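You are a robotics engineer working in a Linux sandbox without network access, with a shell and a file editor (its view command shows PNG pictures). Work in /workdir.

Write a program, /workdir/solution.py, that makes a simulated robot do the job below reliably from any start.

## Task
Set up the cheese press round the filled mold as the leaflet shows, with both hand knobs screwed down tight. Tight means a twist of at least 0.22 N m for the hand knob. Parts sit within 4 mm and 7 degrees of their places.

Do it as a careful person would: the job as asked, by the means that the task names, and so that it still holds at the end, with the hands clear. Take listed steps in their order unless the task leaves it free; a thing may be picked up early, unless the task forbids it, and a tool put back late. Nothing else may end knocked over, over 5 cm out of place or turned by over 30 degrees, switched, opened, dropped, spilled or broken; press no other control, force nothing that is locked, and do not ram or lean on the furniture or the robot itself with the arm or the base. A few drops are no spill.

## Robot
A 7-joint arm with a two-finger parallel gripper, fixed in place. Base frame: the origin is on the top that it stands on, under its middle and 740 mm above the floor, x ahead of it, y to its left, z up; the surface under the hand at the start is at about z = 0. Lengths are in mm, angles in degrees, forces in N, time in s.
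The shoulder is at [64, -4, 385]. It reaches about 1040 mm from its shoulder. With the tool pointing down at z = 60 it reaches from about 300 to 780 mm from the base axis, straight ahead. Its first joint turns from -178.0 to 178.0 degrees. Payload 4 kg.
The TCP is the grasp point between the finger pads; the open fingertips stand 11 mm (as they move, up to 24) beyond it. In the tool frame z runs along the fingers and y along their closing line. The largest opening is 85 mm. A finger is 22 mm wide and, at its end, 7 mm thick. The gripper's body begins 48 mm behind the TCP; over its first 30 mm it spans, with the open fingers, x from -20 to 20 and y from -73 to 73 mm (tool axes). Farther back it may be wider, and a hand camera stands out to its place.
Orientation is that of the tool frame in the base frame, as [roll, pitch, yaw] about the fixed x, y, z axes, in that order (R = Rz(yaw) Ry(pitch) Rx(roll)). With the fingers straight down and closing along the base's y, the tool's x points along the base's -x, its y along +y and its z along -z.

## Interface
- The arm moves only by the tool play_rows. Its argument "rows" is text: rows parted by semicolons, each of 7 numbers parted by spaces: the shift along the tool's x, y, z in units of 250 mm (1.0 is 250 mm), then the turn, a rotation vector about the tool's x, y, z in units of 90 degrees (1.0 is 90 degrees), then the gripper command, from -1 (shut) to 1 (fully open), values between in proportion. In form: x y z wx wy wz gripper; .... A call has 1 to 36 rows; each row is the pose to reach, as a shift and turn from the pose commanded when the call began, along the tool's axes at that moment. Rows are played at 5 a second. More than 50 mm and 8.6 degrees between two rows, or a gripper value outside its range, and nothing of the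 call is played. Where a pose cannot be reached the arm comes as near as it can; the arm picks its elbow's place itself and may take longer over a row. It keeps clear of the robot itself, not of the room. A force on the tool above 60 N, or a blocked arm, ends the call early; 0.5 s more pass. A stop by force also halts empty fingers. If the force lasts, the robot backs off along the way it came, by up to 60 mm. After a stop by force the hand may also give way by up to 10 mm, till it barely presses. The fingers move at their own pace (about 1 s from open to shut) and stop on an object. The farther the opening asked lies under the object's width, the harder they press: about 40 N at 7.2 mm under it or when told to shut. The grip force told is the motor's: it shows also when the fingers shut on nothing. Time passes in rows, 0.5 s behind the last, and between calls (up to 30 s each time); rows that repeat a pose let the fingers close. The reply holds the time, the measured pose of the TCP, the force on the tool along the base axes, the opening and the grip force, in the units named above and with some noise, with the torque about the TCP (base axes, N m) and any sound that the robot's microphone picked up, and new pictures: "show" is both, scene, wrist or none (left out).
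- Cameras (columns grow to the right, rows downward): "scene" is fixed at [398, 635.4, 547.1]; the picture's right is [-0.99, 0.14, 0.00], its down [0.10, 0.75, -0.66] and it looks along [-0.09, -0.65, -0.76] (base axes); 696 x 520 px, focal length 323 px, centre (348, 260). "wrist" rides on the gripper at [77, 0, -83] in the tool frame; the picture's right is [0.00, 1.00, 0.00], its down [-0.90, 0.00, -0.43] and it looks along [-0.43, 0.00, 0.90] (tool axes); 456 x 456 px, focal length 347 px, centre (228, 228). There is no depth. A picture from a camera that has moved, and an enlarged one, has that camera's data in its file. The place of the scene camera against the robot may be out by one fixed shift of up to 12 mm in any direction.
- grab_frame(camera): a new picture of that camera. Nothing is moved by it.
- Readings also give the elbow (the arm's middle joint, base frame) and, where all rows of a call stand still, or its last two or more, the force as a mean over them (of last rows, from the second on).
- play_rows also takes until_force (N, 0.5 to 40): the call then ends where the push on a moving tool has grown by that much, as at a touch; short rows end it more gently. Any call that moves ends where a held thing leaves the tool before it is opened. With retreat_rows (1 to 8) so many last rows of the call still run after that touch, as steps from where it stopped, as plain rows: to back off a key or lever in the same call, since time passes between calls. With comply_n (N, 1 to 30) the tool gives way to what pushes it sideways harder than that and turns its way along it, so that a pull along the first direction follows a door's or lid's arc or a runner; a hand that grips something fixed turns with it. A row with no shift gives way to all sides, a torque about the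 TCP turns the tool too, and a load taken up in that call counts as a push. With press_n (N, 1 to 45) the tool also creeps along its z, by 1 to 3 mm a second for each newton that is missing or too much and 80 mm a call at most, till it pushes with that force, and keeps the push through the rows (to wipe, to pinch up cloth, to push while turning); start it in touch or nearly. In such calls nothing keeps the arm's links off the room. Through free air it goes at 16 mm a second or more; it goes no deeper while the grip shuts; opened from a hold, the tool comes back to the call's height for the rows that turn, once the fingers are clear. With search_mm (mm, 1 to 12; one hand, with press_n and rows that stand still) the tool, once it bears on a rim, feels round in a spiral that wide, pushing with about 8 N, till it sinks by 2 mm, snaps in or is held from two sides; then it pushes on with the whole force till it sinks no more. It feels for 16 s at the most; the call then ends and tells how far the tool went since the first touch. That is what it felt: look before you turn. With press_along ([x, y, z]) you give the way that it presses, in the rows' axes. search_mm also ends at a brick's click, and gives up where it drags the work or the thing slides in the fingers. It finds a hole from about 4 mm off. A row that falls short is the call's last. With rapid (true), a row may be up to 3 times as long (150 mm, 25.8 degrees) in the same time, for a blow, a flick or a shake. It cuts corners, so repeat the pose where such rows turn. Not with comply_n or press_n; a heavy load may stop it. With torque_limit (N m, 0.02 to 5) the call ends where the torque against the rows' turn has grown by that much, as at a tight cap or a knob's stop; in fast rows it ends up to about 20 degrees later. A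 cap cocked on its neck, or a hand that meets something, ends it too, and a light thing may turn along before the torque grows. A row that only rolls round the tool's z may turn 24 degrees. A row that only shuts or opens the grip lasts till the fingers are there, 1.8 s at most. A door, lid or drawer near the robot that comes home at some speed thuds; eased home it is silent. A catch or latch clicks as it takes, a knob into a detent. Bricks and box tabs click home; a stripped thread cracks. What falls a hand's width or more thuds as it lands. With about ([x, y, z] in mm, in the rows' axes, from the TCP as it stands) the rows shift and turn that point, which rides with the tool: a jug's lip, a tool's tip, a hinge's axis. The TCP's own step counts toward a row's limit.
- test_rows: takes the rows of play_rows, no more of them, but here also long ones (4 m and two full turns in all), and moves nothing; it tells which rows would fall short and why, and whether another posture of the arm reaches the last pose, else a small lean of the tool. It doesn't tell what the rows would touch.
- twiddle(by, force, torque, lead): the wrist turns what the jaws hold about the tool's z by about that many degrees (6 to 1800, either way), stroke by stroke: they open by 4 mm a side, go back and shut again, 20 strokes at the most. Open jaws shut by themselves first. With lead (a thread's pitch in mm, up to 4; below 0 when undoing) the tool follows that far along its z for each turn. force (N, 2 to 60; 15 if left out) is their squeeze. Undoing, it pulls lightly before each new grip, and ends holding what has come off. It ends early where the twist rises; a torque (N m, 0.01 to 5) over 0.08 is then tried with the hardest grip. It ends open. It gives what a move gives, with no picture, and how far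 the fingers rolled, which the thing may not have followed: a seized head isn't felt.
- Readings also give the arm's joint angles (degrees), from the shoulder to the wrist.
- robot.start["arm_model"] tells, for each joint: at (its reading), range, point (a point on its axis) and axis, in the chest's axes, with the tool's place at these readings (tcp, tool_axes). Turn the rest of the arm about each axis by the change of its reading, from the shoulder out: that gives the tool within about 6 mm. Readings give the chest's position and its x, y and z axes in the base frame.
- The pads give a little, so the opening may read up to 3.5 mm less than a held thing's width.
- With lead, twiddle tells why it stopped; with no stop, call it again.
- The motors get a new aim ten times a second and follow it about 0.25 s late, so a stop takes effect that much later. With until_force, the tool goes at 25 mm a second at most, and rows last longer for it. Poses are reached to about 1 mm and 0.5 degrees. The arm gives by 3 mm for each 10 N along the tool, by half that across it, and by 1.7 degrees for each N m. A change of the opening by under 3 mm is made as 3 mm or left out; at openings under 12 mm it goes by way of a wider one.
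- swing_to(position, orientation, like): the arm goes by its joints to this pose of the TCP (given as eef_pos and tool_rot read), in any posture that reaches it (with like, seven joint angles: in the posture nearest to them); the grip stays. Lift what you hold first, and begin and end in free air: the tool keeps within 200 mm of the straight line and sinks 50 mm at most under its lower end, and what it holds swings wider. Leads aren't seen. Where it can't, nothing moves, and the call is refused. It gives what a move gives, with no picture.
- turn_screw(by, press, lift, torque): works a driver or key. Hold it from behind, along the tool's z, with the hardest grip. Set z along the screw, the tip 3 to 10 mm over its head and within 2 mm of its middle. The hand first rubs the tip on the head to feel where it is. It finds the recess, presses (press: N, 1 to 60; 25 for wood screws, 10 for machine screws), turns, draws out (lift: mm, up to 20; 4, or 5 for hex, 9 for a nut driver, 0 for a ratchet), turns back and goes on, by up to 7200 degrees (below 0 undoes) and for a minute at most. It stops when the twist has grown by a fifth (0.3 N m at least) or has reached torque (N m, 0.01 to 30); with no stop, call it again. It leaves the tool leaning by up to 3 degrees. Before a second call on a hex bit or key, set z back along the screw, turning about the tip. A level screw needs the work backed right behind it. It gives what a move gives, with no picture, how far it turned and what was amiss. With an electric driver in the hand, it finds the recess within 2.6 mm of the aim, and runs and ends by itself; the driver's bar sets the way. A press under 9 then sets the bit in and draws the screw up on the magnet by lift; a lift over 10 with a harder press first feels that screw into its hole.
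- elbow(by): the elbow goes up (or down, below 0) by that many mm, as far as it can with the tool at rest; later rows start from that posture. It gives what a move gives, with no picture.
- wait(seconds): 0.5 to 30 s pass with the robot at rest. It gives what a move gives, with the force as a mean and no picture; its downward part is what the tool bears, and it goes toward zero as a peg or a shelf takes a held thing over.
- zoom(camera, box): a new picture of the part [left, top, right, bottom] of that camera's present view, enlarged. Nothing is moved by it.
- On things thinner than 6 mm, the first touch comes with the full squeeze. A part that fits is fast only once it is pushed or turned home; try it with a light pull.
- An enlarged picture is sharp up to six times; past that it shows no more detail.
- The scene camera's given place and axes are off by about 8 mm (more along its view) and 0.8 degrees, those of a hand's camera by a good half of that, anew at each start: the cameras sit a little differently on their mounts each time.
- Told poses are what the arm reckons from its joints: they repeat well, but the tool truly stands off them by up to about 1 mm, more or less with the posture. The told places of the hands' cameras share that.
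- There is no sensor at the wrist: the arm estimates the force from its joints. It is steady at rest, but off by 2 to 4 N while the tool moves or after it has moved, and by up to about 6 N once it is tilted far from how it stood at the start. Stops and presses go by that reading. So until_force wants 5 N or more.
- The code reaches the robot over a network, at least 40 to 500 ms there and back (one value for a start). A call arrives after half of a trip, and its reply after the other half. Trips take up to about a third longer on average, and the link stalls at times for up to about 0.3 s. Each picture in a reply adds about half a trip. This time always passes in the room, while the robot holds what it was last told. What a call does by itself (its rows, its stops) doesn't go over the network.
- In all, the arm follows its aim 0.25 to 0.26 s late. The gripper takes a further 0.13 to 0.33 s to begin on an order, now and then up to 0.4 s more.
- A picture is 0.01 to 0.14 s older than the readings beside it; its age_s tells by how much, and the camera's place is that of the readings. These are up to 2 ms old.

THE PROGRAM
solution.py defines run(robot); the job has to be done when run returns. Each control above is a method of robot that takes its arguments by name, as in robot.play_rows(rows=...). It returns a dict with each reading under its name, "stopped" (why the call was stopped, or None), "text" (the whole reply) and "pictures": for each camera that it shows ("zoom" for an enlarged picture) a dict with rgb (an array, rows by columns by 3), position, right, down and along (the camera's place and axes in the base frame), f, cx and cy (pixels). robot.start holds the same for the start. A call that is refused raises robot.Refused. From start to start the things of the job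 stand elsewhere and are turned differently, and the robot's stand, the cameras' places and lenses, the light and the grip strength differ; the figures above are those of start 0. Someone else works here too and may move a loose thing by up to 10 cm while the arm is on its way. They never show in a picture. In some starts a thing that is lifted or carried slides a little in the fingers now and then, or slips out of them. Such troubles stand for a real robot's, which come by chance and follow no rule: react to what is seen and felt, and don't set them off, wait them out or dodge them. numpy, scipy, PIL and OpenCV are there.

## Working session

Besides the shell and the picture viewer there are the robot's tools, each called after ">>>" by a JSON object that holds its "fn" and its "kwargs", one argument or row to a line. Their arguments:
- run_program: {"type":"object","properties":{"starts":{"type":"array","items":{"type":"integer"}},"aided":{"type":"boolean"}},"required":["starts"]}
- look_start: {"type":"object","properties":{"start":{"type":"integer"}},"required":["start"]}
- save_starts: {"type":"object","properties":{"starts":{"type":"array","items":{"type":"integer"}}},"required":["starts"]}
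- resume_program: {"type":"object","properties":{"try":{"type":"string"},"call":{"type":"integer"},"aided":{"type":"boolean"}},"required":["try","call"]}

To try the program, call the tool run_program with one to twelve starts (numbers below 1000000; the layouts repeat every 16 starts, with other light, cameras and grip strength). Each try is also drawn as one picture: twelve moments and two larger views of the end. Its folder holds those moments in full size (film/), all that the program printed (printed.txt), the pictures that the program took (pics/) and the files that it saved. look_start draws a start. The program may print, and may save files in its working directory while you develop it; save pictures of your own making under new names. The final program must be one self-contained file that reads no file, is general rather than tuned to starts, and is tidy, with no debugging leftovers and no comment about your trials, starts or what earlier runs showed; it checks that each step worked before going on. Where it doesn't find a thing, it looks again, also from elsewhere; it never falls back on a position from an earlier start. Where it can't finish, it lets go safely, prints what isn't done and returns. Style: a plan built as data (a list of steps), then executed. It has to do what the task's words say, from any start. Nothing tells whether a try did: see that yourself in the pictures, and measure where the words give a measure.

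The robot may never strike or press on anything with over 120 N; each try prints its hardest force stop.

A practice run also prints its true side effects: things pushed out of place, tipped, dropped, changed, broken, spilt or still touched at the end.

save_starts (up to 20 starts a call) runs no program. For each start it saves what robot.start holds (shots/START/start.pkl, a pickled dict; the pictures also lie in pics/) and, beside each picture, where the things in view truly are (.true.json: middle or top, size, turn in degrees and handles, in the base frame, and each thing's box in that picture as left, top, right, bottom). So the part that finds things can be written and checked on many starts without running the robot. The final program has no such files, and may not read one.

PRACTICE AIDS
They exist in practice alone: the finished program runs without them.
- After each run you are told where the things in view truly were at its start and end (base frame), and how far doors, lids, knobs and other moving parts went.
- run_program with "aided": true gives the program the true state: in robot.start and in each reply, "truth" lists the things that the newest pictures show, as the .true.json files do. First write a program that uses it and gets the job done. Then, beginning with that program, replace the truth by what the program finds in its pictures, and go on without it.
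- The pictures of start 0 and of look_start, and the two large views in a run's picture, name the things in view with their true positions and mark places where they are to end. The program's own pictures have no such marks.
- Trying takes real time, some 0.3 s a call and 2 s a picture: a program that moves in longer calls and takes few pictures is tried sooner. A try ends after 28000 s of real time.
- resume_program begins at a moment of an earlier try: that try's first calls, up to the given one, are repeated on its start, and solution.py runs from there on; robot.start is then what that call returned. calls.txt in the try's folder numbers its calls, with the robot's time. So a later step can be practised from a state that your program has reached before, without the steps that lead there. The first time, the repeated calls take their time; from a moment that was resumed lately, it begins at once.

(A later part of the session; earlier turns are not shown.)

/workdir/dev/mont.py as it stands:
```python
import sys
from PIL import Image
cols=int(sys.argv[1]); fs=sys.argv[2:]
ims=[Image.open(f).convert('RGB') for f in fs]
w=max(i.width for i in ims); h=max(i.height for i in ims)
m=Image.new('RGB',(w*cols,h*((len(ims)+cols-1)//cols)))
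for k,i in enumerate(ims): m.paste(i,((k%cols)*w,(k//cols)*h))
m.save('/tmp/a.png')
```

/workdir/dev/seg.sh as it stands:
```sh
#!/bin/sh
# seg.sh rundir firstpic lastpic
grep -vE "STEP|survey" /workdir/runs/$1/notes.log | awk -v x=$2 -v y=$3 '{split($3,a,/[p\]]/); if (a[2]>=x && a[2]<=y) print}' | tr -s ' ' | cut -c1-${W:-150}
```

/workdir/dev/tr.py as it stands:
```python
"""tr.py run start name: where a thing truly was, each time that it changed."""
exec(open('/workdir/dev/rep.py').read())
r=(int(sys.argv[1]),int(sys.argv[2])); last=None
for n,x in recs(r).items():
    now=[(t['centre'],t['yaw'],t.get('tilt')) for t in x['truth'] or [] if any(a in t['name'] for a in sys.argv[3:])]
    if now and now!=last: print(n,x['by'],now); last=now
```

```bash
cd /workdir/runs && for s in 76 78 57 64; do echo "== $s"; grep -E "SETBACK|LOST|REFUSED|CRASH|gripped.*False|   ! \['stopped" 016_start$s/notes.log | tr -s ' ' | cut -c1-120 | uniq -f3 | tail -14; done; echo; sh ../dev/seg.sh 016_start67 48 50; echo; for s in 69 71; do grep -E "test |elbow" 016_start$s/notes.log | sed 's/row [0-9]*: //; s/short by.*degrees//' | tr -s ' '| uniq -c -f3 | cut -c1-170 | head -12; done; sh ../dev/seg.sh 016_start74 60 61
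```

```text
== 76
[148 c91 p23] SETBACK TEST DROP
[149 c92 p23] LOST pusher block [390.74 -22.44 75.61]
[279 c165 p40] SETBACK TEST DROP
[281 c166 p40] LOST spring [581.81 106.24 79.2 ]
[314 c234 p45] gripped spring 18.0 False 0
[438 c299 p58] SETBACK TEST DROP
[439 c300 p58] LOST thrust collar [ 326.03 -179.41 85.4 ]
[509 c339 p67] SETBACK TEST DROP
[511 c340 p67] LOST hand knob [-79.28 465.5 83.62]
[738 c393 p77] SETBACK the hand knob is not between the fingers
[869 c480 p101] gripped hand knob 39.6 False 90
[901 c501 p106] SETBACK the hand knob is not between the fingers
[960 c544 p118] gripped hand knob 40.4 False -90
[992 c565 p123] SETBACK the hand knob is not between the fingers
== 78
[691 c351 p84] SETBACK the hand knob is not between the fingers
[714 c362 p87] SETBACK the hand knob is not where it was
[745 c379 p92] gripped hand knob 40.7 False 0.0
[1002 c434 p102] SETBACK the hand knob is not between the fingers
[1086 c474 p113] SETBACK the hand knob is not where it was
[1123 c491 p118] gripped hand knob 39.6 False 0
[1178 c516 p123] SETBACK TEST DROP
[1180 c517 p123] LOST hand knob [119.97 436.89 85.58]
[1216 c536 p128] gripped hand knob 40.0 False 90
[1255 c553 p132] SETBACK the hand knob is not where it was
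[1292 c570 p137] gripped hand knob 40.0 False 0
[1359 c599 p145] SETBACK found no grip on the hand knob
[1380 c609 p148] SETBACK the hand knob is not where it was
[1438 c634 p156] SETBACK found no grip on the hand knob
== 57
[155 c92 p23] ! ['stopped in row 14: the held thing left the tool; the commanded pose is now the measured one']
[155 c92 p23] SETBACK the way was cut short
[157 c93 p23] LOST pusher block [ 368.79 -142.49 56.07]
[196 c114 p28] SETBACK TEST DROP
[198 c115 p28] LOST pusher block [ 391.66 -129.78 71.54]
[368 c210 p49] SETBACK TEST DROP
[370 c211 p49] LOST thrust collar [613.59 73.74 88.89]
[481 c276 p64] SETBACK TEST DROP
[483 c277 p64] LOST hand knob [478.49 338.34 88.07]
[519 c299 p70] gripped hand knob 39.1 False 90
[527 c303 p71] SETBACK the hand knob is not seen in the fingers
[582 c333 p77] gripped hand knob 39.7 False 0
[623 c355 p82] gripped hand knob 40.3 False 90
[666 c377 p87] gripped hand knob 39.7 False 0
== 64
[210 c130 p34] gripped pressure bar 36.0 False -0.0
[312 c188 p45] SETBACK TEST DROP
[314 c189 p45] LOST spring [600.11 380.9 77.08]
[343 c207 p50] gripped spring 18.0 False 0
[470 c285 p67] SETBACK TEST DROP
[471 c286 p67] LOST hand knob [151.9 599.64 83.81]
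[687 c339 p77] gripped hand knob 40.0 False -90
[730 c364 p82] gripped hand knob 40.0 False 0
[770 c385 p87] gripped hand knob 40.0 False -90
[811 c411 p92] gripped hand knob 39.5 False 0
[856 c436 p97] SETBACK TEST DROP
[858 c437 p97] LOST hand knob [ 51.82 579.47 84.46]
[886 c455 p102] gripped hand knob 40.0 False -90
[926 c481 p107] gripped hand knob 40.0 False 0

[364 c200 p48] calib 0.8 [492.61 -61.79 0.56] 0.0 [0. 0. 0.] [0. 0. 0.]
[364 c200 p48] calib 0.8 [492.61 -61.79 0.56] 0.0 [0. 0. 0.] [0. 0. 0.]
[364 c200 p48] calib 0.33 [487.63 -88.99 8.49] 78.55 [0. 0. 0.] [0. 0. 0.]
[364 c200 p48] calib 0.31 [492.52 -68.28 8.52] 85.24 [0. 0. 0.] [0. 0. 0.]
[364 c200 p48] rests [(0, 0.9), (0, 0.9), (90, 0.36), (90, 0.35)]
[368 c203 p49] measured spring 1.0 0.79 [-0.74 0.16 -0.33]
[374 c206 p50] before closing True 0.12 1.0 [ 1.01 0.08 -0.05]
[376 c207 p50] SETBACK the spring is not between the fingers
[378 c208 p50] elbow [-12.04 -75.26 9.78] [7.6, 44.6, 23.7, 109.3, -31.8, 32.8, 29.7]

      1 [148 c89 p22] elbow [239.85 -17.17 115.58] [-125.5, 71.9, -53.7, 119.2, 33.4, 10.2, 65.2]
      1 [153 c90 p22] elbow raised [93.84 -2.4 14.77] [-104.3, 56.0, -20.1, 120.0, -76.0, 29.4, 167.1]
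      1 [316 c185 p43] elbow [281.05 27.03 160.46] [-113.8, 84.5, -56.2, 129.6, -6.3, -17.2, 104.9]
      1 [321 c186 p43] elbow raised [50.34 13.65 4.4 ] [-80.7, 61.4, -9.2, 130.6, 65.0, -51.2, 17.4]
     90 [331 c193 p45] test (joint 7 at its end (1 is at the shoulder); ; another posture of the arm reaches the last p
      1 [435 c339 p58] elbow [151.94 -71.19 209.12] [85.7, 97.8, 100.5, 58.7, 117.9, -92.7, -85.6]
      1 [438 c340 p58] elbow raised [100.55 -54.27 43.44] [77.6, 75.4, 45.2, 58.3, 171.9, -73.1, -111.4]
      1 [446 c347 p60] test (joint 7 at its end (1 is at the shoulder); ; another posture of the arm reaches the last 
      4 [446 c348 p60] test (joint 7 at its end (1 is at the shoulder); ; another posture of the arm reaches the last p
      1 [446 c352 p60] test (joint 7 at its end (1 is at the shoulder); ; another posture of the arm reaches the last 
     35 [446 c353 p60] test (joint 7 at its end (1 is at the shoulder); ; another posture of the arm reaches the last p
      1 [446 c388 p60] test (joint 7 at its end (1 is at the shoulder); ; another posture of the arm reaches the last 
      1 [129 c75 p19] elbow [ -39.11 -107.44 22.21] [6.5, 41.7, 36.3, 121.4, -47.8, 32.0, 45.1]
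      1 [130 c76 p19] elbow raised [-17.71 -52.09 5.28] [-5.3, 38.2, 19.1, 121.0, -28.6, 24.8, 26.5]
      1 [188 c110 p26] elbow [ -2. -39.28 9.38] [2.9, 80.8, 27.5, 32.3, 8.9, 86.0, 64.0]
      1 [294 c168 p39] elbow [ 28.55 212.65 107.53] [-31.7, 79.4, -52.9, 93.9, -4.1, 27.9, 104.8]
      1 [298 c169 p39] elbow raised [ 1.73 38.17 1.9 ] [-6.6, 63.8, -7.7, 94.7, -68.6, 52.8, 151.6]
      1 [420 c238 p55] elbow [ 103.32 -152.23 228.42] [50.4, 103.8, 99.2, 63.8, -52.4, 81.0, -81.5]
      1 [424 c239 p55] elbow raised [ 14.81 -32.66 3.2 ] [28.2, 73.5, 13.4, 62.4, 38.8, 73.5, -132.9]
      1 [570 c318 p73] elbow [ 75.81 101.96 27.77] [-54.5, 58.2, -27.8, 120.3, 61.0, -21.6, 10.4]
      1 [572 c319 p73] elbow raised [28.91 40.76 3.67] [-42.0, 54.0, -10.1, 120.8, 68.7, -35.2, -3.0]
     30 [581 c326 p75] test (joint 7 at its end (1 is at the shoulder); ; another posture of the arm reaches the last p
      1 [581 c356 p75] test (joint 7 at its end (1 is at the shoulder); ; another posture of the arm reaches the last 
      4 [581 c357 p75] test (joint 7 at its end (1 is at the shoulder); ; another posture of the arm reaches the last p
[705 c265 p60] calib 0.47 [386.46 -70.95 -0.14] 0.0 [0. 0. 0.] [0. 0. 0.]
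[705 c265 p60] calib 0.52 [388.94 -74.12 -0.14] 0.0 [0. 0. 0.] [0. 0. 0.]
[705 c265 p60] calib 0.28 [381.13 -61.18 6.12] -60.61 [0. 0. 0.] [0. 0. 0.]
[705 c265 p60] calib 0.38 [390.19 -65.95 5.81] -88.31 [0. 0. 0.] [0. 0. 0.]
[705 c265 p60] calib 0.25 [382.92 -52. 19.8 ] -80.7 [0. 0. 0.] [0. 0. 0.]
[705 c265 p60] calib 0.42 [405.05 -74.51 19.84] -179.81 [0. 0. 0.] [0. 0. 0.]
[705 c265 p60] calib 0.91 [385.59 -73.96 22.62] 180.0 [0. 0. 0.] [0. 0. 0.]
[705 c265 p60] calib 0.91 [385.59 -73.96 22.62] 180.0 [0. 0. 0.] [0. 0. 0.]
[705 c265 p60] rests [(0, 0.54), (0, 0.59), (39, 0.35), (39, 0.41), (90, 0.34), (90, 0.48), (180, 0.83), (180, 0.83)]
[712 c268 p61] measured hand knob 0.36 0.37 [-0.41 -4.15 0.25]
[712 c268 p61] SETBACK the hand knob is not where it was
[715 c269 p61] elbow [ 83.43 -107.78 32.1 ] [55.8, 64.9, 30.6, 115.2, 18.7, 35.1, 37.6]
[717 c270 p61] elbow raised [ 30.19 -41.63 4.21] [43.0, 60.9, 12.5, 114.9, 42.0, 43.2, 15.2]
```

```bash
cd /workdir/runs && python3 ../dev/mont.py 3 016_start67/v050.jpg 016_start74/v061.jpg 016_start76/v077.jpg 016_start76/v106.jpg 016_start78/v084.jpg 016_start78/v145.jpg; cd ../dev; python3 tr.py 16 76 knob | tail -22 | cut -c1-150; cd ../runs; W=130 sh ../dev/seg.sh 016_start76 75 107 | grep -vE "calib|elbow|test"
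```

```text
2 find_press/carry_out [([-43.0, 456.0, 12.0], 77.0, 0), ([160.0, 528.0, 12.0], 139.0, 0)]
68 look_at_table/search [([-108.0, 496.0, 20.0], 73.0, 93), ([160.0, 528.0, 12.0], 139.0, 0)]
73 bring_over/_drop_first [([-108.0, 496.0, 20.0], 73.0, 93), ([246.0, 246.0, 259.0], 161.0, 0)]
74 look_at_table/examine [([-108.0, 496.0, 20.0], 73.0, 93), ([242.0, 267.0, 220.0], 95.0, 0)]
102 set_aside/fetch [([-120.0, 456.0, 60.0], 41.0, 92), ([242.0, 267.0, 220.0], 95.0, 0)]
103 look_at_table/examine [([-117.0, 459.0, 20.0], 37.0, 93), ([242.0, 267.0, 220.0], 95.0, 0)]
119 set_aside/fetch [([-115.0, 451.0, 60.0], 46.0, 91), ([242.0, 267.0, 220.0], 95.0, 0)]
120 look_at_table/examine [([-117.0, 451.0, 20.0], 52.0, 93), ([242.0, 267.0, 220.0], 95.0, 0)]
[726 c386 p75] rests [(0, 0.39), (0, 0.41), (39, 0.42), (39, 0.42), (90, 0.61), (90, 0.61), (180, 0.39), (180, 0.24)]
[732 c389 p76] measured hand knob 0.69 0.16 [-3.78 1.79 -0.85]
[736 c392 p77] before closing True 0.19 0.37 [0.48 0.08 0.03]
[738 c393 p77] SETBACK the hand knob is not between the fingers
[749 c401 p79] rests [(0, 0.38), (0, 0.31), (39, 0.45), (39, 0.36), (90, 0.6), (90, 0.56), (180, 0.39), (180, 0.26)]
[755 c404 p80] measured hand knob 0.69 0.26 [-2.22 2.28 -0.75]
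[759 c407 p81] before closing True 0.2 0.45 [-0.15 0.27 -0.2 ]
[761 c408 p81] SETBACK the hand knob is not between the fingers
[770 c415 p83] rests [(0, 0.38), (0, 0.33), (39, 0.45), (39, 0.39), (90, 0.62), (90, 0.61), (180, 0.39), (180, 0.22)]
[776 c418 p84] measured hand knob 0.69 0.27 [-3.21 1.71 -0.87]
[780 c421 p85] before closing True 0.18 0.37 [ 0.32 0.39 -0.06]
[782 c422 p85] SETBACK the hand knob is not between the fingers
[791 c429 p87] rests [(0, 0.38), (0, 0.34), (39, 0.42), (39, 0.36), (90, 0.62), (90, 0.55), (180, 0.39), (180, 0.25)]
[797 c432 p88] measured hand knob 0.7 0.3 [-2.77 1.38 -0.83]
[802 c435 p89] before closing True 0.18 0.39 [-0.65 0.01 -0.1 ]
[804 c436 p89] SETBACK the hand knob is not between the fingers
[812 c443 p91] rests [(0, 0.34), (0, 0.33), (39, 0.44), (39, 0.4), (90, 0.61), (90, 0.56), (180, 0.37), (180, 0.25)]
[818 c446 p92] measured hand knob 0.7 0.18 [-3.17 1.96 -0.8 ]
[823 c449 p93] before closing True 0.18 0.4 [0.15 0.49 0.04]
[825 c450 p93] SETBACK the hand knob is not between the fingers
[834 c457 p95] rests [(0, 0.37), (0, 0.32), (39, 0.44), (39, 0.38), (90, 0.6), (90, 0.6), (180, 0.38), (180, 0.25)]
[839 c460 p96] measured hand knob 0.72 0.15 [-3.05 1.87 -0.58]
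[844 c463 p97] before closing True 0.21 0.37 [-0.08 0.42 -0.01]
[846 c464 p97] SETBACK the hand knob is not between the fingers
[856 c472 p99] rests [(0, 0.38), (0, 0.33), (39, 0.46), (39, 0.37), (90, 0.61), (90, 0.62), (180, 0.4), (180, 0.26)]
[862 c475 p100] measured hand knob 0.71 0.58 [-0.14 -0.13 -0.31]
[867 c478 p101] before closing True 0.54 0.51 [0.8 0.39 0.18]
[869 c480 p101] gripped hand knob 39.6 False 90
[874 c484 p102] in hand hand knob 0.52 [-0.51 0.09 0.55] [0.05 0.36 0. ]
[890 c494 p104] rests [(0, 0.29), (0, 0.28), (39, 0.4), (39, 0.29), (90, 0.63), (90, 0.63), (180, 0.32), (180, 0.21)]
[894 c497 p105] measured hand knob 0.62 0.3 [ 1.44 -3.29 -0.02]
[899 c500 p106] before closing True 0.21 0.25 [0.06 0.4 0.53]
[901 c501 p106] SETBACK the hand knob is not between the fingers
```

View /tmp/a.png

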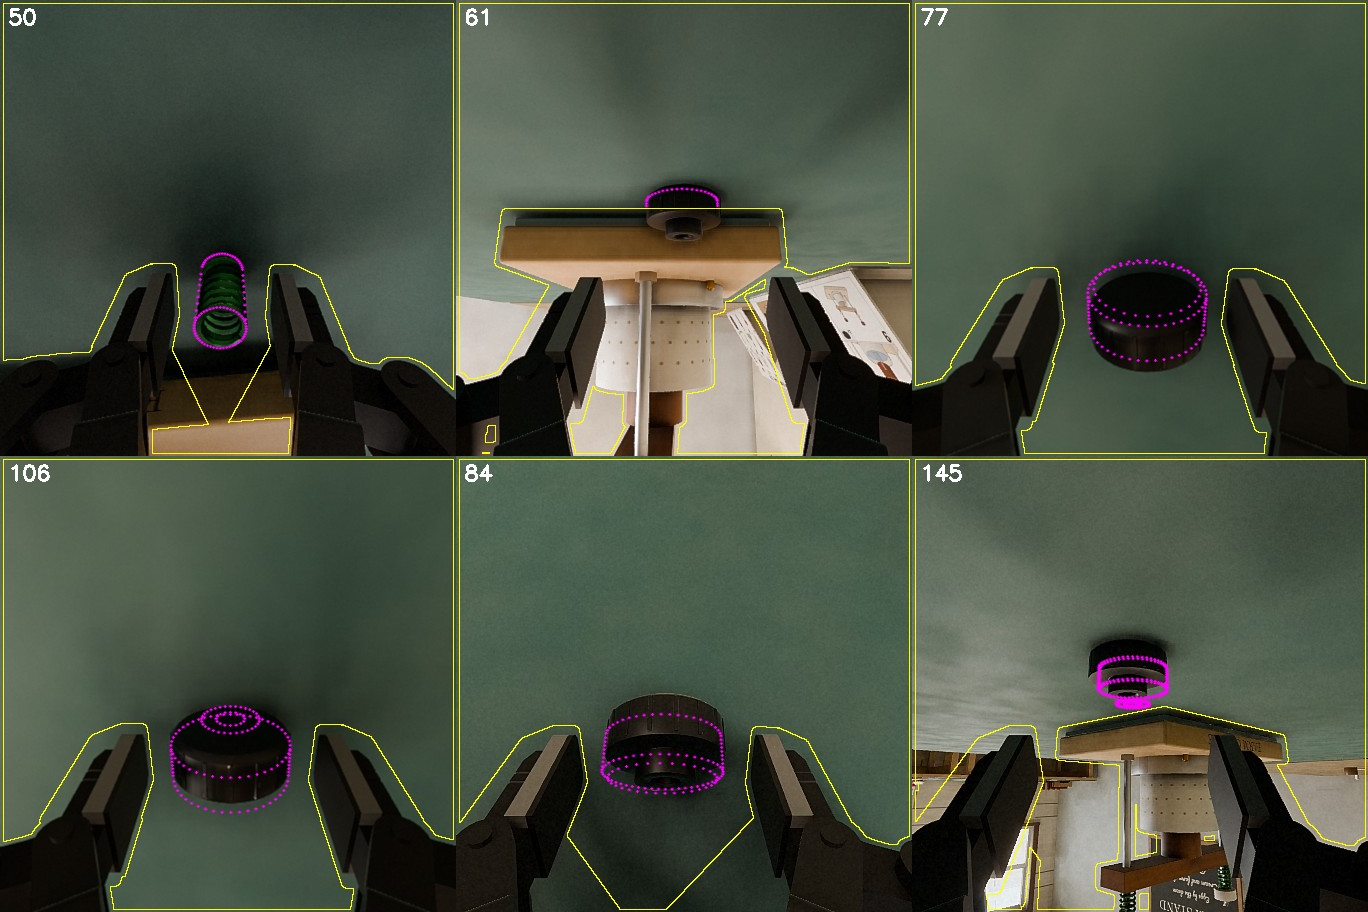

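```bash
cd /workdir/dev && wc -l src/*.py && cat src/a_head.py src/b_things.py
```

```text
  102 src/a_head.py
  168 src/b_things.py
  365 src/c_vision.py
  226 src/d_arm.py
  133 src/e_room.py
  744 src/f_work.py
 1738 total
"""Sets up the cheese press round the filled mold and screws both hand knobs tight.

The hand camera is calibrated on the press, the table is surveyed, and the steps of
PLAN are carried out in the leaflet's order. Lengths are in mm and angles in degrees;
a pose is a 4 x 4 matrix in the robot's base frame.
"""
from dataclasses import dataclass

import cv2
import numpy as np
from scipy.spatial.transform import Rotation


class Setback(Exception):
    """Something went otherwise than meant; the step may be tried again."""


# ---------------------------------------------------------------- poses

UP = np.array([0.0, 0.0, 1.0])


def unit(v):
    return v / np.maximum(np.linalg.norm(v, axis=-1, keepdims=True), 1e-9)


def wrap(angle):
    return (angle + 180.0) % 360.0 - 180.0


def vec(x=0.0, y=0.0, z=0.0):
    return np.stack(np.broadcast_arrays(x, y, z), -1).astype(float)


def shift(offset):
    offset = np.asarray(offset, float)
    pose = np.tile(np.eye(4), offset.shape[:-1] + (1, 1))
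    pose[..., :3, 3] = offset
    return pose


def turn(rotation_vector):
    v = np.asarray(rotation_vector, float)
    pose = shift(np.zeros(v.shape))
    matrices = Rotation.from_rotvec(v.reshape(-1, 3), degrees=True).as_matrix()
    pose[..., :3, :3] = matrices.reshape(v.shape + (3,))
    return pose


def nudge(six):
    return shift(six[:3]) @ turn(six[3:])


def inverse(pose):
    return np.linalg.inv(pose)


def origin(pose):
    return pose[..., :3, 3]


def apply(pose, points):
    return points @ np.swapaxes(pose[..., :3, :3], -1, -2) + origin(pose)[..., None, :]


def rotation_vector(pose):
    return Rotation.from_matrix(pose[..., :3, :3]).as_rotvec(degrees=True)


def bearing(v):
    return np.degrees(np.arctan2(v[..., 1], v[..., 0]))


def angle_between(a, b):
    return np.degrees(np.arccos(np.clip((unit(a) * unit(b)).sum(-1), -1.0, 1.0)))


def righting(axis):
    """The least turn that sets an axis upright."""
    return turn(unit(np.cross(axis, UP)) * angle_between(axis, UP))


def grid(*ranges):
    return [g.ravel() for g in np.meshgrid(*ranges, indexing="ij")]


def span(half, step):
    return np.arange(-round(half / step), round(half / step) + 1) * float(step)


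def corners(xs, ys, zs):
    return vec(*grid(xs, ys, zs))


FINGERS_DOWN = turn([180.0, 0.0, 0.0])


def stance(heading, lean=0.0):
    """Fingers down, the camera on the side of heading, the wrist leant towards it."""
    return turn(vec(z=heading)) @ turn(vec(y=lean)) @ FINGERS_DOWN


# ---------------------------------------------------------------- the things

@dataclass(frozen=True)
class Kind:
    """A thing's shape in its own frame: z up, the origin under its middle."""
    name: str
    colour: str
    height: float
    radius: float               # of a round body; half the width of a long one
    body: tuple                 # the heights between which the main body lies
    half_length: float = 0.0    # of a long body
    circles: tuple = ()         # further edges, on its top or its foot: (x, z, radius)
    grip_width: float = 0.0
    grip_floor: float = 0.0     # the fingertips stay above this height
    grip_offset: float = 0.0    # from the axis to the wall, for things held by their wall
    tilts: tuple = ()           # in which it may lie after a fall; without 180, its ends are alike


ROD_OFFSET, ROD_RADIUS, ROD_TOP, BOARD_TOP = 90.0, 4.0, 217.0, 32.0

BOARD = Kind("press base", "wood", BOARD_TOP, 85.0, (9.4, 30.6), half_length=125.0)
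PAN = Kind("whey pan", "steel", 20.0, 62.3, (0.0, 20.0), grip_width=3.8, grip_floor=5.5, grip_offset=60.5)
MOLD = Kind("filled mold", "cream", 78.0, 50.2, (0.0, 78.0), circles=((0, 78.0, 47.0),),
            grip_width=4.5, grip_floor=57.0, grip_offset=48.2)
FOLLOWER = Kind("follower", "blue", 38.0, 45.0, (0.0, 12.0), circles=((0, 38.0, 9.0),),
                grip_width=22.0, grip_floor=14.5)
PUSHER = Kind("pusher block", "brown", 46.0, 24.0, (0.0, 46.0), circles=((0, 46.0, 11.8), (0, 0.0, 11.8)),
              grip_width=48.0, grip_floor=20.0, tilts=(90,))
BAR = Kind("pressure bar", "brown", 18.0, 18.0, (0.0, 18.0), half_length=110.0,
           circles=((-ROD_OFFSET, 18.0, 5.0), (ROD_OFFSET, 18.0, 5.0)),
           grip_width=36.0, grip_floor=2.5)
SPRING = Kind("spring", "green", 34.0, 8.5, (0.0, 34.0), grip_width=17.0, grip_floor=12.0, tilts=(90,))
COLLAR = Kind("thrust collar", "white", 11.0, 14.0, (0.0, 11.0), circles=((0, 11.0, 4.5), (0, 0.0, 4.5)),
              grip_width=28.0, grip_floor=2.0, tilts=(90,))
KNOB = Kind("hand knob", "black", 23.0, 19.9, (8.5, 21.0), circles=((0, 23.0, 17.9), (0, 0.0, 9.5), (0, 0.0, 4.7)),
            grip_width=39.5, grip_floor=6.0, tilts=(39, 90, 180))

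LEAFLET_WIDTH, LEAFLET_DEPTH, LEAFLET_HEIGHT, LEAFLET_LEAN = 420.0, 195.0, 266.0, 27.0


@dataclass(eq=False)
class Thing:
    kind: Kind
    pose: np.ndarray
    score: float = 0.0

    @property
    def middle(self):
        return apply(self.pose, vec(z=[self.kind.height / 2]))[0]

    @property
    def tilt(self):
        """The nearest of the tilts in which it can rest."""
        now = angle_between(self.pose[:3, 2], UP)
        return min((0, *self.kind.tilts), key=lambda tilt: abs(tilt - now))

    @property
    def heading(self):
        return bearing(self.pose[:3, 1]) - 90


@dataclass
class Edges:
    """Sample points on a shape's edges, as seen from one eye point."""
    points: np.ndarray
    tangents: np.ndarray
    seen: np.ndarray
    outer: np.ndarray           # on the silhouette


def join(pieces):
    columns = [[p[0], np.broadcast_to(p[1], p[0].shape),
                np.broadcast_to(p[2], len(p[0])), np.broadcast_to(p[3], len(p[0]))]
               for p in pieces]
    return Edges(*(np.concatenate(column) for column in zip(*columns)))


def spokes(count):
    angles = np.arange(count) * 2 * np.pi / count
    return vec(np.cos(angles), np.sin(angles))


def circle_edge(eye, x, z, radius):
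    out = spokes(16 if radius < 8 else 32)
    return out * radius + [x, 0, z], np.cross(UP, out), (eye[2] > z) == (z > 0), False


def flank_edges(eye, x, radius, low, high):
    """The two lines along which an upright cylinder's side turns out of sight."""
    distance = np.hypot(eye[0] - x, eye[1])
    angles, heights = grid(np.array([-1, 1]) * np.arccos(min(radius / distance, 1.0))
                           + np.arctan2(eye[1], eye[0] - x), np.linspace(low, high, 10)[1:-1])
    points = vec(x + radius * np.cos(angles), radius * np.sin(angles), heights)
    return points, UP, distance - radius > 0.15 * abs(eye[2] - high)


def drum_edges(kind, eye):
    low, high = kind.body
    out = spokes(48)
    side = out @ eye > kind.radius
    pieces = [(out * kind.radius + [0, 0, z], np.cross(UP, out), side | cap, side != cap)
              for z, cap in ((low, eye[2] < low), (high, eye[2] > high))]
    return pieces + [flank_edges(eye, 0.0, kind.radius, low, high) + (True,)]


def bead_edges(kind, eye):
    """The outer side of a rolled rim."""
    out, thickness = spokes(72), kind.radius - kind.grip_offset
    core, along = out * kind.grip_offset + [0, 0, kind.height - thickness], np.cross(UP, out)
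    return [(core + thickness * unit(np.cross(along, eye - core)), along, True, True)]


def box_edges(kind, eye):
    low, high = kind.body
    pieces = []
    for out in spokes(4):
        along = np.cross(UP, out)
        depth, length = (np.abs(v[:2]) @ [kind.half_length, kind.radius] for v in (out, along))
        line = out * depth + np.linspace(4 - length, length - 4, 8 + int(length / 6))[:, None] * along
        side = out @ eye > depth
        for z, cap in ((low, eye[2] < low), (high, eye[2] > high)):
            pieces.append((line + [0, 0, z], along, side | cap, side != cap))
    return pieces


def outline(kind):
    """The function that gives a thing's edges for an eye point in the thing's frame."""
    def edges(eye):
        body = box_edges if kind.half_length else bead_edges if kind is PAN else drum_edges
        return join(body(kind, eye) + [circle_edge(eye, *circle) for circle in kind.circles])
    return edges


def press_outline(bare_from):
    """The board's silhouette and the rods' ends, which are bare above the given heights."""
    def edges(eye):
        pieces = [(p, t, seen & outer, outer) for p, t, seen, outer in box_edges(BOARD, eye)]
        for x, low in bare_from.items():
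            low = min(max(low, ROD_TOP - 32), ROD_TOP - 4)
            pieces.append(circle_edge(eye, x, ROD_TOP, 3.0))
            pieces.append(flank_edges(eye, x, ROD_RADIUS, low, ROD_TOP - 3) + (False,))
        return join(pieces)
    return edges


def mismatch(first, second):
    """How far apart two poses of a thing put its corners."""
    points = hull_points(first.kind)
    return np.linalg.norm(apply(first.pose, points) - apply(second.pose, points), axis=1).max()


def hull_points(kind):
    """Points whose convex hull holds the thing."""
    if kind.half_length:
        return corners([-kind.half_length, kind.half_length], [-kind.radius, kind.radius],
                       [0, kind.height])
    ring = spokes(16) * kind.radius
    foot, top = ring * (0.48 if kind is KNOB else 1.0), ring * (0.25 if kind is FOLLOWER else 1.0)
    return np.concatenate([foot, ring + kind.body[0] * UP, ring + kind.body[1] * UP, top + kind.height * UP])


def resting(kind, place, heading=0.0, tilt=0.0):
    """The pose of a thing on the table with its middle over a place, tilted towards a heading."""
    pose = turn(vec(y=tilt)) @ shift(-kind.height / 2 * UP)
    lowest = apply(pose, hull_points(kind))[..., 2].min(-1)
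    return shift(vec(place[..., 0], place[..., 1], -lowest)) @ turn(vec(z=heading)) @ pose
```

```bash
cd /workdir/dev && cat src/c_vision.py
```

```text
# ---------------------------------------------------------------- seeing

# Ranges of log(red / green), log(blue / green) and log(green), each less the table's.
COLOURS = {
    "table": ((-0.16, 0.11), (-0.11, 0.11), (-9.0, 9.0)),
    "wood": ((0.24, 0.80), (-0.7, 0.03), (-0.6, 9.0)),
    "steel": ((0.11, 0.52), (-0.22, 0.22), (-0.9, 9.0)),
    "cream": ((0.12, 0.46), (-0.38, 0.2), (-0.1, 9.0)),
    "white": ((0.10, 0.40), (-0.1, 0.2), (-0.15, 9.0)),
    "black": ((0.10, 0.55), (-0.25, 0.25), (-9.0, -0.15)),
    "blue": ((-9.0, 0.10), (0.17, 9.0), (-9.0, 9.0)),
    "green": ((-9.0, 0.05), (-9.0, -0.15), (-9.0, 9.0)),
    "brown": ((0.40, 9.0), (-9.0, 0.0), (-9.0, 0.3)),
}


def camera_pose(picture):
    pose = shift(picture["position"])
    axes = np.stack([picture["right"], picture["down"], picture["along"]], 1)
    pose[:3, :3] = Rotation.from_matrix(axes).as_matrix()
    return pose


def sample(image, pixels, outside=0.0):
    flat = np.asarray(pixels, np.float32).reshape(-1, pixels.shape[-2], 2)
    values = cv2.remap(image, flat, None, cv2.INTER_LINEAR, borderValue=outside)
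    return values.reshape(pixels.shape[:-1] + image.shape[2:])


class View:
    """A picture with its camera, its colours and the pixels that known things cover."""

    def __init__(self, picture, mount=np.eye(4)):
        self.camera = camera_pose(picture) @ mount
        self.focal = picture["f"]
        self.centre = np.array([picture["cx"], picture["cy"]]) - 0.5
        self.rgb = cv2.GaussianBlur(picture["rgb"].astype(np.float32), (0, 0), 0.8)
        red, green, blue = np.log(self.rgb + 4).transpose(2, 0, 1)
        tone = np.stack([red - green, blue - green, green], -1)
        table = (np.abs(tone[..., 0] + 0.22) < 0.15) & (np.abs(tone[..., 1] + 0.14) < 0.14)
        usual = np.float32([-0.18, -0.15, 4.65])
        self.tone = tone - (np.median(tone[table], 0) if table.mean() > 0.02 else usual)
        self.clear = np.ones(green.shape, np.float32)
        self.clear[:3] = self.clear[-3:] = self.clear[:, :3] = self.clear[:, -3:] = 0
        self.maps = {}

    @property
    def eye(self):
        return origin(self.camera)

    def project(self, points, camera=None):
        camera = self.camera if camera is None else camera
        local = (points - origin(camera)) @ camera[:3, :3]
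        return local[..., :2] / np.maximum(local[..., 2:], 1.0) * self.focal + self.centre

    def on_plane(self, pixel, height):
        ray = self.camera[:3, :3] @ np.append((pixel - self.centre) / self.focal, 1.0)
        return self.eye + ray * (height - self.eye[2]) / min(ray[2], -1e-3)

    def scale(self, point):
        """Pixels to the millimetre at a point."""
        return self.focal / max((point - self.eye) @ self.camera[:3, 2], 30.0)

    def hull_mask(self, points, margin):
        mask = np.zeros_like(self.clear)
        points = points[(points - self.eye) @ self.camera[:3, 2] > 10]
        if len(points) > 2:
            hull = cv2.convexHull(np.round(self.project(points)).astype(np.int32))
            cv2.fillConvexPoly(mask, hull, 1)
            cv2.polylines(mask, [hull], True, 1, max(2 * margin, 1))
        return mask

    def cover(self, points, margin=3):
        """Leaves out the pixels in the hull of some points."""
        self.clear *= 1 - self.hull_mask(points, margin)

    def cover_dark(self, points, margin):
        """Leaves out the dark pixels in the hull of some points."""
        dark = cv2.morphologyEx(np.float32(self.tone[..., 2] < -0.45), cv2.MORPH_CLOSE, np.ones((15, 15)))
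        self.clear *= 1 - self.hull_mask(points, margin) * cv2.dilate(dark, np.ones((2 * margin + 1,) * 2))

    def keep_only(self, points):
        """Leaves out the pixels outside the hull of some points."""
        self.clear *= self.hull_mask(points, 0)

    def colour(self, name):
        """How well each pixel has a colour, from 0 to 1."""
        if name not in self.maps:
            low, high = np.float32(COLOURS[name]).T
            depth = np.minimum(self.tone - low, high - self.tone) / np.float32([0.06, 0.06, 0.2])
            self.maps[name] = np.clip(depth.min(-1) + 0.5, 0, 1)
            if name == "green":
                self.maps[name] = filled_blobs(self.maps[name])
        return self.maps[name]

    def chart(self, image, frame, xs, ys):
        """A map of the picture laid on a frame's x-y plane; not-a-number where it is unseen."""
        pixels = self.project(apply(frame, vec(*np.meshgrid(xs, ys))))
        return np.where(sample(self.clear, pixels) > 0.5, sample(image, pixels), np.nan)


def filled_blobs(image):
    """Closes the gaps between a spring's coils."""
    mask = cv2.morphologyEx(np.uint8(image > 0.5), cv2.MORPH_CLOSE, np.ones((5, 5), np.uint8))
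    filled = np.zeros(image.shape, np.float32)
    for contour in cv2.findContours(mask, cv2.RETR_EXTERNAL, cv2.CHAIN_APPROX_SIMPLE)[0]:
        cv2.fillConvexPoly(filled, cv2.convexHull(contour), 1.0)
    return cv2.GaussianBlur(filled, (0, 0), 0.8)


def trace(view, edges_of, pose, camera=None):
    """A shape's edges with their pixels and their outward normals in a picture."""
    camera = view.camera if camera is None else camera
    edges = edges_of(origin(inverse(pose) @ camera))
    pixels = view.project(apply(pose, edges.points), camera)
    ahead = view.project(apply(pose, edges.points + 0.1 * edges.tangents), camera)
    normals = unit(ahead - pixels)[:, ::-1] * [1, -1]
    inward = ((pixels - pixels[edges.outer].mean(0)) * normals).sum(1) < 0
    return edges, pixels, np.where(inward[:, None], -normals, normals)


def scan(view, kind, poses, offsets, band, on_table):
    """The best of some poses, each tried at all offsets, by the colours at its silhouette."""
    own, table = view.colour(kind.colour), view.colour("table")
    best = Thing(kind, poses[0], -1.0)
    for pose in poses:
        edges, _, normals = trace(view, outline(kind), pose)
        pixels = view.project(apply(pose, edges.points[edges.outer]) + offsets[:, None])
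        step = normals[edges.outer] * max(2.3, band * view.scale(origin(pose)))
        inner, outer = pixels - step, pixels + step
        beyond = 1 - sample(own, outer)
        if on_table:
            beyond = np.maximum(0.6 * beyond, sample(table, outer))
        seen = sample(view.clear, inner) * sample(view.clear, outer)
        least = (0.6 if on_table else 0.25) * seen.shape[1]
        scores = (seen * sample(own, inner) * beyond).sum(1) / np.maximum(seen.sum(1), least)
        ranks = scores - 1e-4 * np.linalg.norm(offsets, axis=1)
        k = np.argmax(ranks)
        if ranks[k] > best.score:
            best = Thing(kind, shift(offsets[k]) @ pose, ranks[k])
    return best


def nearest_edges(image, pixels, normals, reach):
    """How far along each normal the plainest edge lies, and how strong it is."""
    steps = span(reach + 1, 0.5)
    line = pixels[:, None] + steps[:, None] * normals[:, None]
    sideways = (normals[:, ::-1] * [1, -1])[:, None]
    profile = sum(sample(image, line + s * sideways) for s in (-1.2, 0, 1.2)) / 3
    profile = profile.reshape(len(pixels), len(steps), -1)
    slope = np.linalg.norm(profile[:, 2:] - profile[:, :-2], axis=2)
    before, here, after = slope[:, :-2], slope[:, 1:-1], slope[:, 2:]
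    steps = steps[2:-2]
    peaks = here * ((here >= before) & (here >= after))
    pick = np.arange(len(pixels)), np.argmax(peaks * np.exp(-(steps / reach) ** 2), 1)
    curve = np.minimum((before - 2 * here + after)[pick], -1e-6)
    return steps[pick[1]] + np.clip((before - after)[pick] / curve, -1, 1) / 4, peaks[pick]


def fit(views, edges_of, pose, frame, spread, reaches, mount_spread=(0,) * 6, by_colour=None):
    """Draws a shape's edges onto those of the pictures.

    The pose may shift and turn in the given frame, and the camera on its mount, each by about
    its spread. Gives the pose, the mount's correction and the share of the edges that agree.
    """
    spread = np.array([*spread, *mount_spread], float)
    free = np.flatnonzero(spread)
    images = [v.rgb if by_colour is None else 100 * v.colour(by_colour) for v in views]
    relative = inverse(frame) @ pose

    def traces(x):
        moved = frame @ nudge(x[:6]) @ relative
        return [trace(v, edges_of, moved, v.camera @ nudge(x[6:])) for v in views]

    x = np.zeros(12)
    for reach in reaches:
        now = traces(x)
        found = [nearest_edges(image, *t[1:], reach) for image, t in zip(images, now)]
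        gaps, strengths = np.concatenate(found, 1)
        seen = np.concatenate([t[0].seen * sample(v.clear, t[1]) for v, t in zip(views, now)])
        weights = seen * np.clip((strengths - 2.5) / 8, 0, 1)
        slopes = np.stack([np.concatenate([((m[1] - t[1]) * t[2]).sum(1) / 0.01 for m, t in
                                           zip(traces(x + 0.01 * np.eye(12)[k]), now)])
                           for k in free], 1)
        step, width = np.zeros(len(free)), max(reach / 3, 0.6)
        for _ in range(8):
            trust = weights / (1 + ((gaps - slopes @ step) / width) ** 2) ** 2 / width ** 2
            step = np.linalg.solve(slopes.T @ (trust[:, None] * slopes) + np.diag(spread[free] ** -2),
                                   slopes.T @ (trust * gaps) - x[free] / spread[free] ** 2)
        x[free] += step
    agree = (weights > 0.2) & (np.abs(gaps - slopes @ step) < (1.2 if by_colour is None else 2.5))
    share = agree.sum() / max((seen > 0.5).sum(), 20)
    return frame @ nudge(x[:6]) @ relative, nudge(x[6:]), share


def fit_thing(views, thing, frame, spread, reach):
    """A thing's pose to a fraction of a pixel; reach is how far off it may be."""
    pixels = max(reach * views[0].scale(thing.middle), 2.5)
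    pose, _, share = fit(views, outline(thing.kind), thing.pose, frame, spread,
                         np.geomspace(pixels, 2.0, 5),
                         by_colour="green" if thing.kind is SPRING else None)
    return Thing(thing.kind, pose, share)


def fit_on_table(views, thing, reach):
    """As fit_thing, for a thing that rests on something level."""
    turning = 0.0 if thing.tilt in (0, 180) and thing.kind is not BAR else reach if thing.kind is BAR else 4 * reach
    return fit_thing(views, thing, shift(thing.middle), (reach, reach, 0.35, 0, 0, turning), reach)


def edge_scan(view, kind, poses, offsets, count):
    """Of some poses, each tried at all offsets, the few whose edges lie best on the picture's."""
    image = 100 * view.colour(kind.colour) if kind is SPRING else view.rgb
    found = []
    for pose in poses:
        edges, _, normals = trace(view, outline(kind), pose)
        pixels = view.project(apply(pose, edges.points[edges.seen]) + offsets[:, None])
        step = 1.5 * normals[edges.seen]
        contrast = (sample(image, pixels + step) - sample(image, pixels - step)).reshape(*pixels.shape[:2], -1)
        seen = sample(view.clear, pixels)
        strength = np.clip((np.linalg.norm(contrast, axis=2) - 4) / 20, 0, 1)
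        scores = (seen * strength).sum(1) / np.maximum(seen.sum(1), 0.25 * seen.shape[1])
        found += [Thing(kind, shift(offsets[k]) @ pose, scores[k]) for k in np.argsort(-scores)[:12]]
    picked = []
    for thing in sorted(found, key=lambda t: -t.score):
        if all(mismatch(thing, other) > 3 for other in picked) and len(picked) < count:
            picked.append(thing)
    return picked


def colour_share(view, thing):
    """How much of a thing's silhouette has the thing's colour just inside it."""
    edges, pixels, normals = trace(view, outline(thing.kind), thing.pose)
    inner = (pixels - normals * max(1.5, 1.5 * view.scale(thing.middle)))[edges.outer]
    seen = sample(view.clear, inner)
    return (seen * sample(view.colour(thing.kind.colour), inner)).sum() / max(seen.sum(), 8)


def find_in_fingers(view, held):
    """A held thing's pose. It may have slid down and sagged or, less likely, been pushed askew."""
    kind, expected = held.kind, view.tool @ held.pose
    pivot = view.tool @ shift([0, 0, fingertip(kind.grip_width) - 8])
    loose = 1.0 * (kind is BAR or kind.grip_offset > 0)
    plain = 1.0 * (kind is not SPRING)      # the ends of a coil are too uneven to show more than a slide
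    sags = np.arange(0, 14, 1.5) * np.sign(held.pose[1, 3]) if kind.grip_offset else np.zeros(1)
    sagged, swung = (pivot @ turn(vec(*grid(*turns))) @ inverse(pivot) @ expected
                     for turns in ((sags, [0]), (sags[::3], span(15, 2.5))))
    guesses = [Thing(kind, expected)] + edge_scan(view, kind, sagged, vec(z=np.arange(-25, 9, 0.75)), 4)
    if plain:
        x, z = grid(span(10, 0.75), np.arange(-9, 25, 0.75))
        guesses += edge_scan(view, kind, swung, vec(x, 0, z) @ view.tool[:3, :3].T, 4)
    found = [fit_thing([view], guess, pivot, (plain, 0.5 * plain, 1.5, plain + loose, 1.5 * plain, loose), 1.5)
             for guess in guesses]
    ranks = []
    for thing in found:
        change = inverse(pivot) @ thing.pose @ inverse(expected) @ pivot
        colours = scan(view, kind, [thing.pose], np.zeros((1, 3)), 1.5, False).score
        thing.score = np.sqrt(thing.score * max(colours, 0))
        ranks.append(thing.score - 0.025 * abs(change[0, 3]) - 0.003 * abs(change[2, 3])
                     - 0.008 * abs(rotation_vector(change)[1]) - 0.08 * (thing is not found[0]))
    return found[np.argmax(ranks)]


def match_on_table(view, kind, place, radius, tilt=0):
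    """The likeliest pose of a thing that rests on the table within a radius of a place."""
    coarse = min(6.0, kind.radius / 3)
    step = 6.0 if kind.half_length else 15.0 if tilt % 180 else 360.0
    poses = resting(kind, place, np.arange(0, 360 if kind is KNOB else 180, step), tilt)
    rough = scan(view, kind, poses, vec(*grid(*[span(radius, coarse)] * 2)), coarse, True)
    poses = resting(kind, rough.middle, rough.heading + span(0.75 * step * (step < 360), step / 4), tilt)
    return scan(view, kind, poses, vec(*grid(*[span(7.5, 1.5)] * 2)), 7.0 if kind is BOARD else 2.2, True)


def verified(views, thing):
    """A thing fitted to all pictures that show its place, scored by its edges and its colours there."""
    points = apply(thing.pose, hull_points(thing.kind))
    shown = np.array([sample(v.clear, v.project(points)).mean() for v in views])
    views = [v for v, share in zip(views, shown) if share >= min(0.6, shown.max())]
    thing = fit_on_table(views, thing, 3.0)
    offsets = vec(*grid(*[span(1.5, 1.5)] * 2))
    colours = np.mean([scan(v, thing.kind, [thing.pose], offsets, 2.2, True).score for v in views])
    return Thing(thing.kind, thing.pose, np.sqrt(max(thing.score * colours, 0)))


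def likeliest_rest(views, kind, place):
    """Which way up a thing lies near a place, from pictures taken from different sides."""
    found = [verified(views, match_on_table(view, kind, place, 30, tilt))
             for tilt in (0, *kind.tilts) for view in views]
    note("rests", [(t.tilt, round(float(t.score), 2)) for t in found])
    return max(found, key=lambda t: t.score + 0.03 * (t.tilt == 0) - 0.05 * (t.tilt % 90 > 0))


def sightings(view, kind, least=0.45, tilts=()):
    """All things of a kind that a picture shows on the table, the plainest first."""
    mask = np.uint8(view.colour(kind.colour) * view.clear > 0.5)
    mask = cv2.morphologyEx(mask, cv2.MORPH_CLOSE, np.ones((3, 3), np.uint8))
    _, _, stats, centres = cv2.connectedComponentsWithStats(mask)
    size = max(kind.half_length, kind.radius)
    found = []
    for area, centre in zip(stats[1:, cv2.CC_STAT_AREA], centres[1:]):
        place = view.on_plane(centre, sum(kind.body) / 2)
        slant = unit(view.eye - place)[2]
        share = area / view.scale(place) ** 2 / (np.pi * size * kind.radius) / slant
        if 0.25 < share < 12 and slant > 0.3 and np.hypot(*place[:2]) < 1200:
            found += [match_on_table(view, kind, place, 0.5 * size + 10 * min(share, 6), tilt)
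                      for tilt in (0, *tilts)]
    return sorted((t for t in found if t.score > least), key=lambda t: -t.score)


def shows_gone(view, thing):
    """Whether a picture shows bare table where a thing is thought to be."""
    points = apply(thing.pose, hull_points(thing.kind))
    pixels = view.project(points + 0.25 * (thing.middle - points))
    return (sample(view.clear, pixels) * sample(view.colour("table"), pixels)).mean() > 0.6


def lug_heading(view, pan):
    """The heading of one of the six lugs in the pan, from where its floor is not smooth."""
    angles = np.radians(np.arange(0, 360, 1.5))
    ring = vec(np.cos(angles), np.sin(angles))
    pixels = view.project(origin(pan.pose) + np.stack([ring * r + [0, 0, z] for r, z in
                                                       ((53, 4), (54.5, 6), (56, 8), (57.5, 9))]))
    shade = sample(np.ascontiguousarray(view.tone[..., 2]), pixels)
    rough = np.abs(2 * shade - np.roll(shade, 4, 1) - np.roll(shade, -4, 1))
    seen = sample(view.clear, pixels)
    seen = seen * np.roll(seen, 4, 1) * np.roll(seen, -4, 1)
    rough = np.minimum(rough, 0.3)
    rough = (rough - (rough * seen).sum() / max(seen.sum(), 1)) * seen
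    return np.degrees(np.angle((rough * np.exp(6j * angles)).sum())) / 6


def table_charts(views, frame, xs, ys, colour):
    """For each cell of the table, the most that any picture shows of a colour there."""
    return np.fmax.reduce([v.chart(v.colour(colour), frame, xs, ys) for v in views])


def find_wall(views, board):
    """How far the table is seen to go on behind the board."""
    xs, ys = span(600, 10), np.arange(0, 800, 5.0)
    rows = (table_charts(views, board, xs, ys, "table") > 0.7).sum(1) > 8
    return ys[rows].max() if rows.any() else 0.0


def find_leaflet(views, board):
    """The frame at the middle of the leaflet's foot: paper behind it, table before and beside."""
    cell, half = 5.0, LEAFLET_WIDTH / 2
    xs, ys = span(900, cell), span(700, cell)
    paper, table = (np.nan_to_num(table_charts(views, board, xs, ys, colour))
                    for colour in ("white", "table"))
    paper = np.float32(paper * (1 - table))
    x, y = np.meshgrid(span(260, cell), span(80, cell))
    best = 0.0, None
    for heading in span(15, 1.5):
        u, v = apply(turn([0, 0, -heading]), vec(x, y))[..., :2].transpose(2, 0, 1)
        strips = ((paper, (np.abs(u) < half) & (v > 0) & (v < 15)),
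                  (table, (np.abs(u) < half) & (v < 0) & (v > -15)),
                  (table, (np.abs(np.abs(u) - half - 15) < 15) & (np.abs(v) < 15)))
        score = np.prod([cv2.filter2D(np.float32(image), -1, np.float32(strip / strip.sum()))
                         for image, strip in strips], 0)
        row, column = np.unravel_index(np.argmax(score), score.shape)
        if score[row, column] > best[0]:
            best = score[row, column], board @ nudge([xs[column], ys[row], 0, 0, 0, heading])
    return best
```

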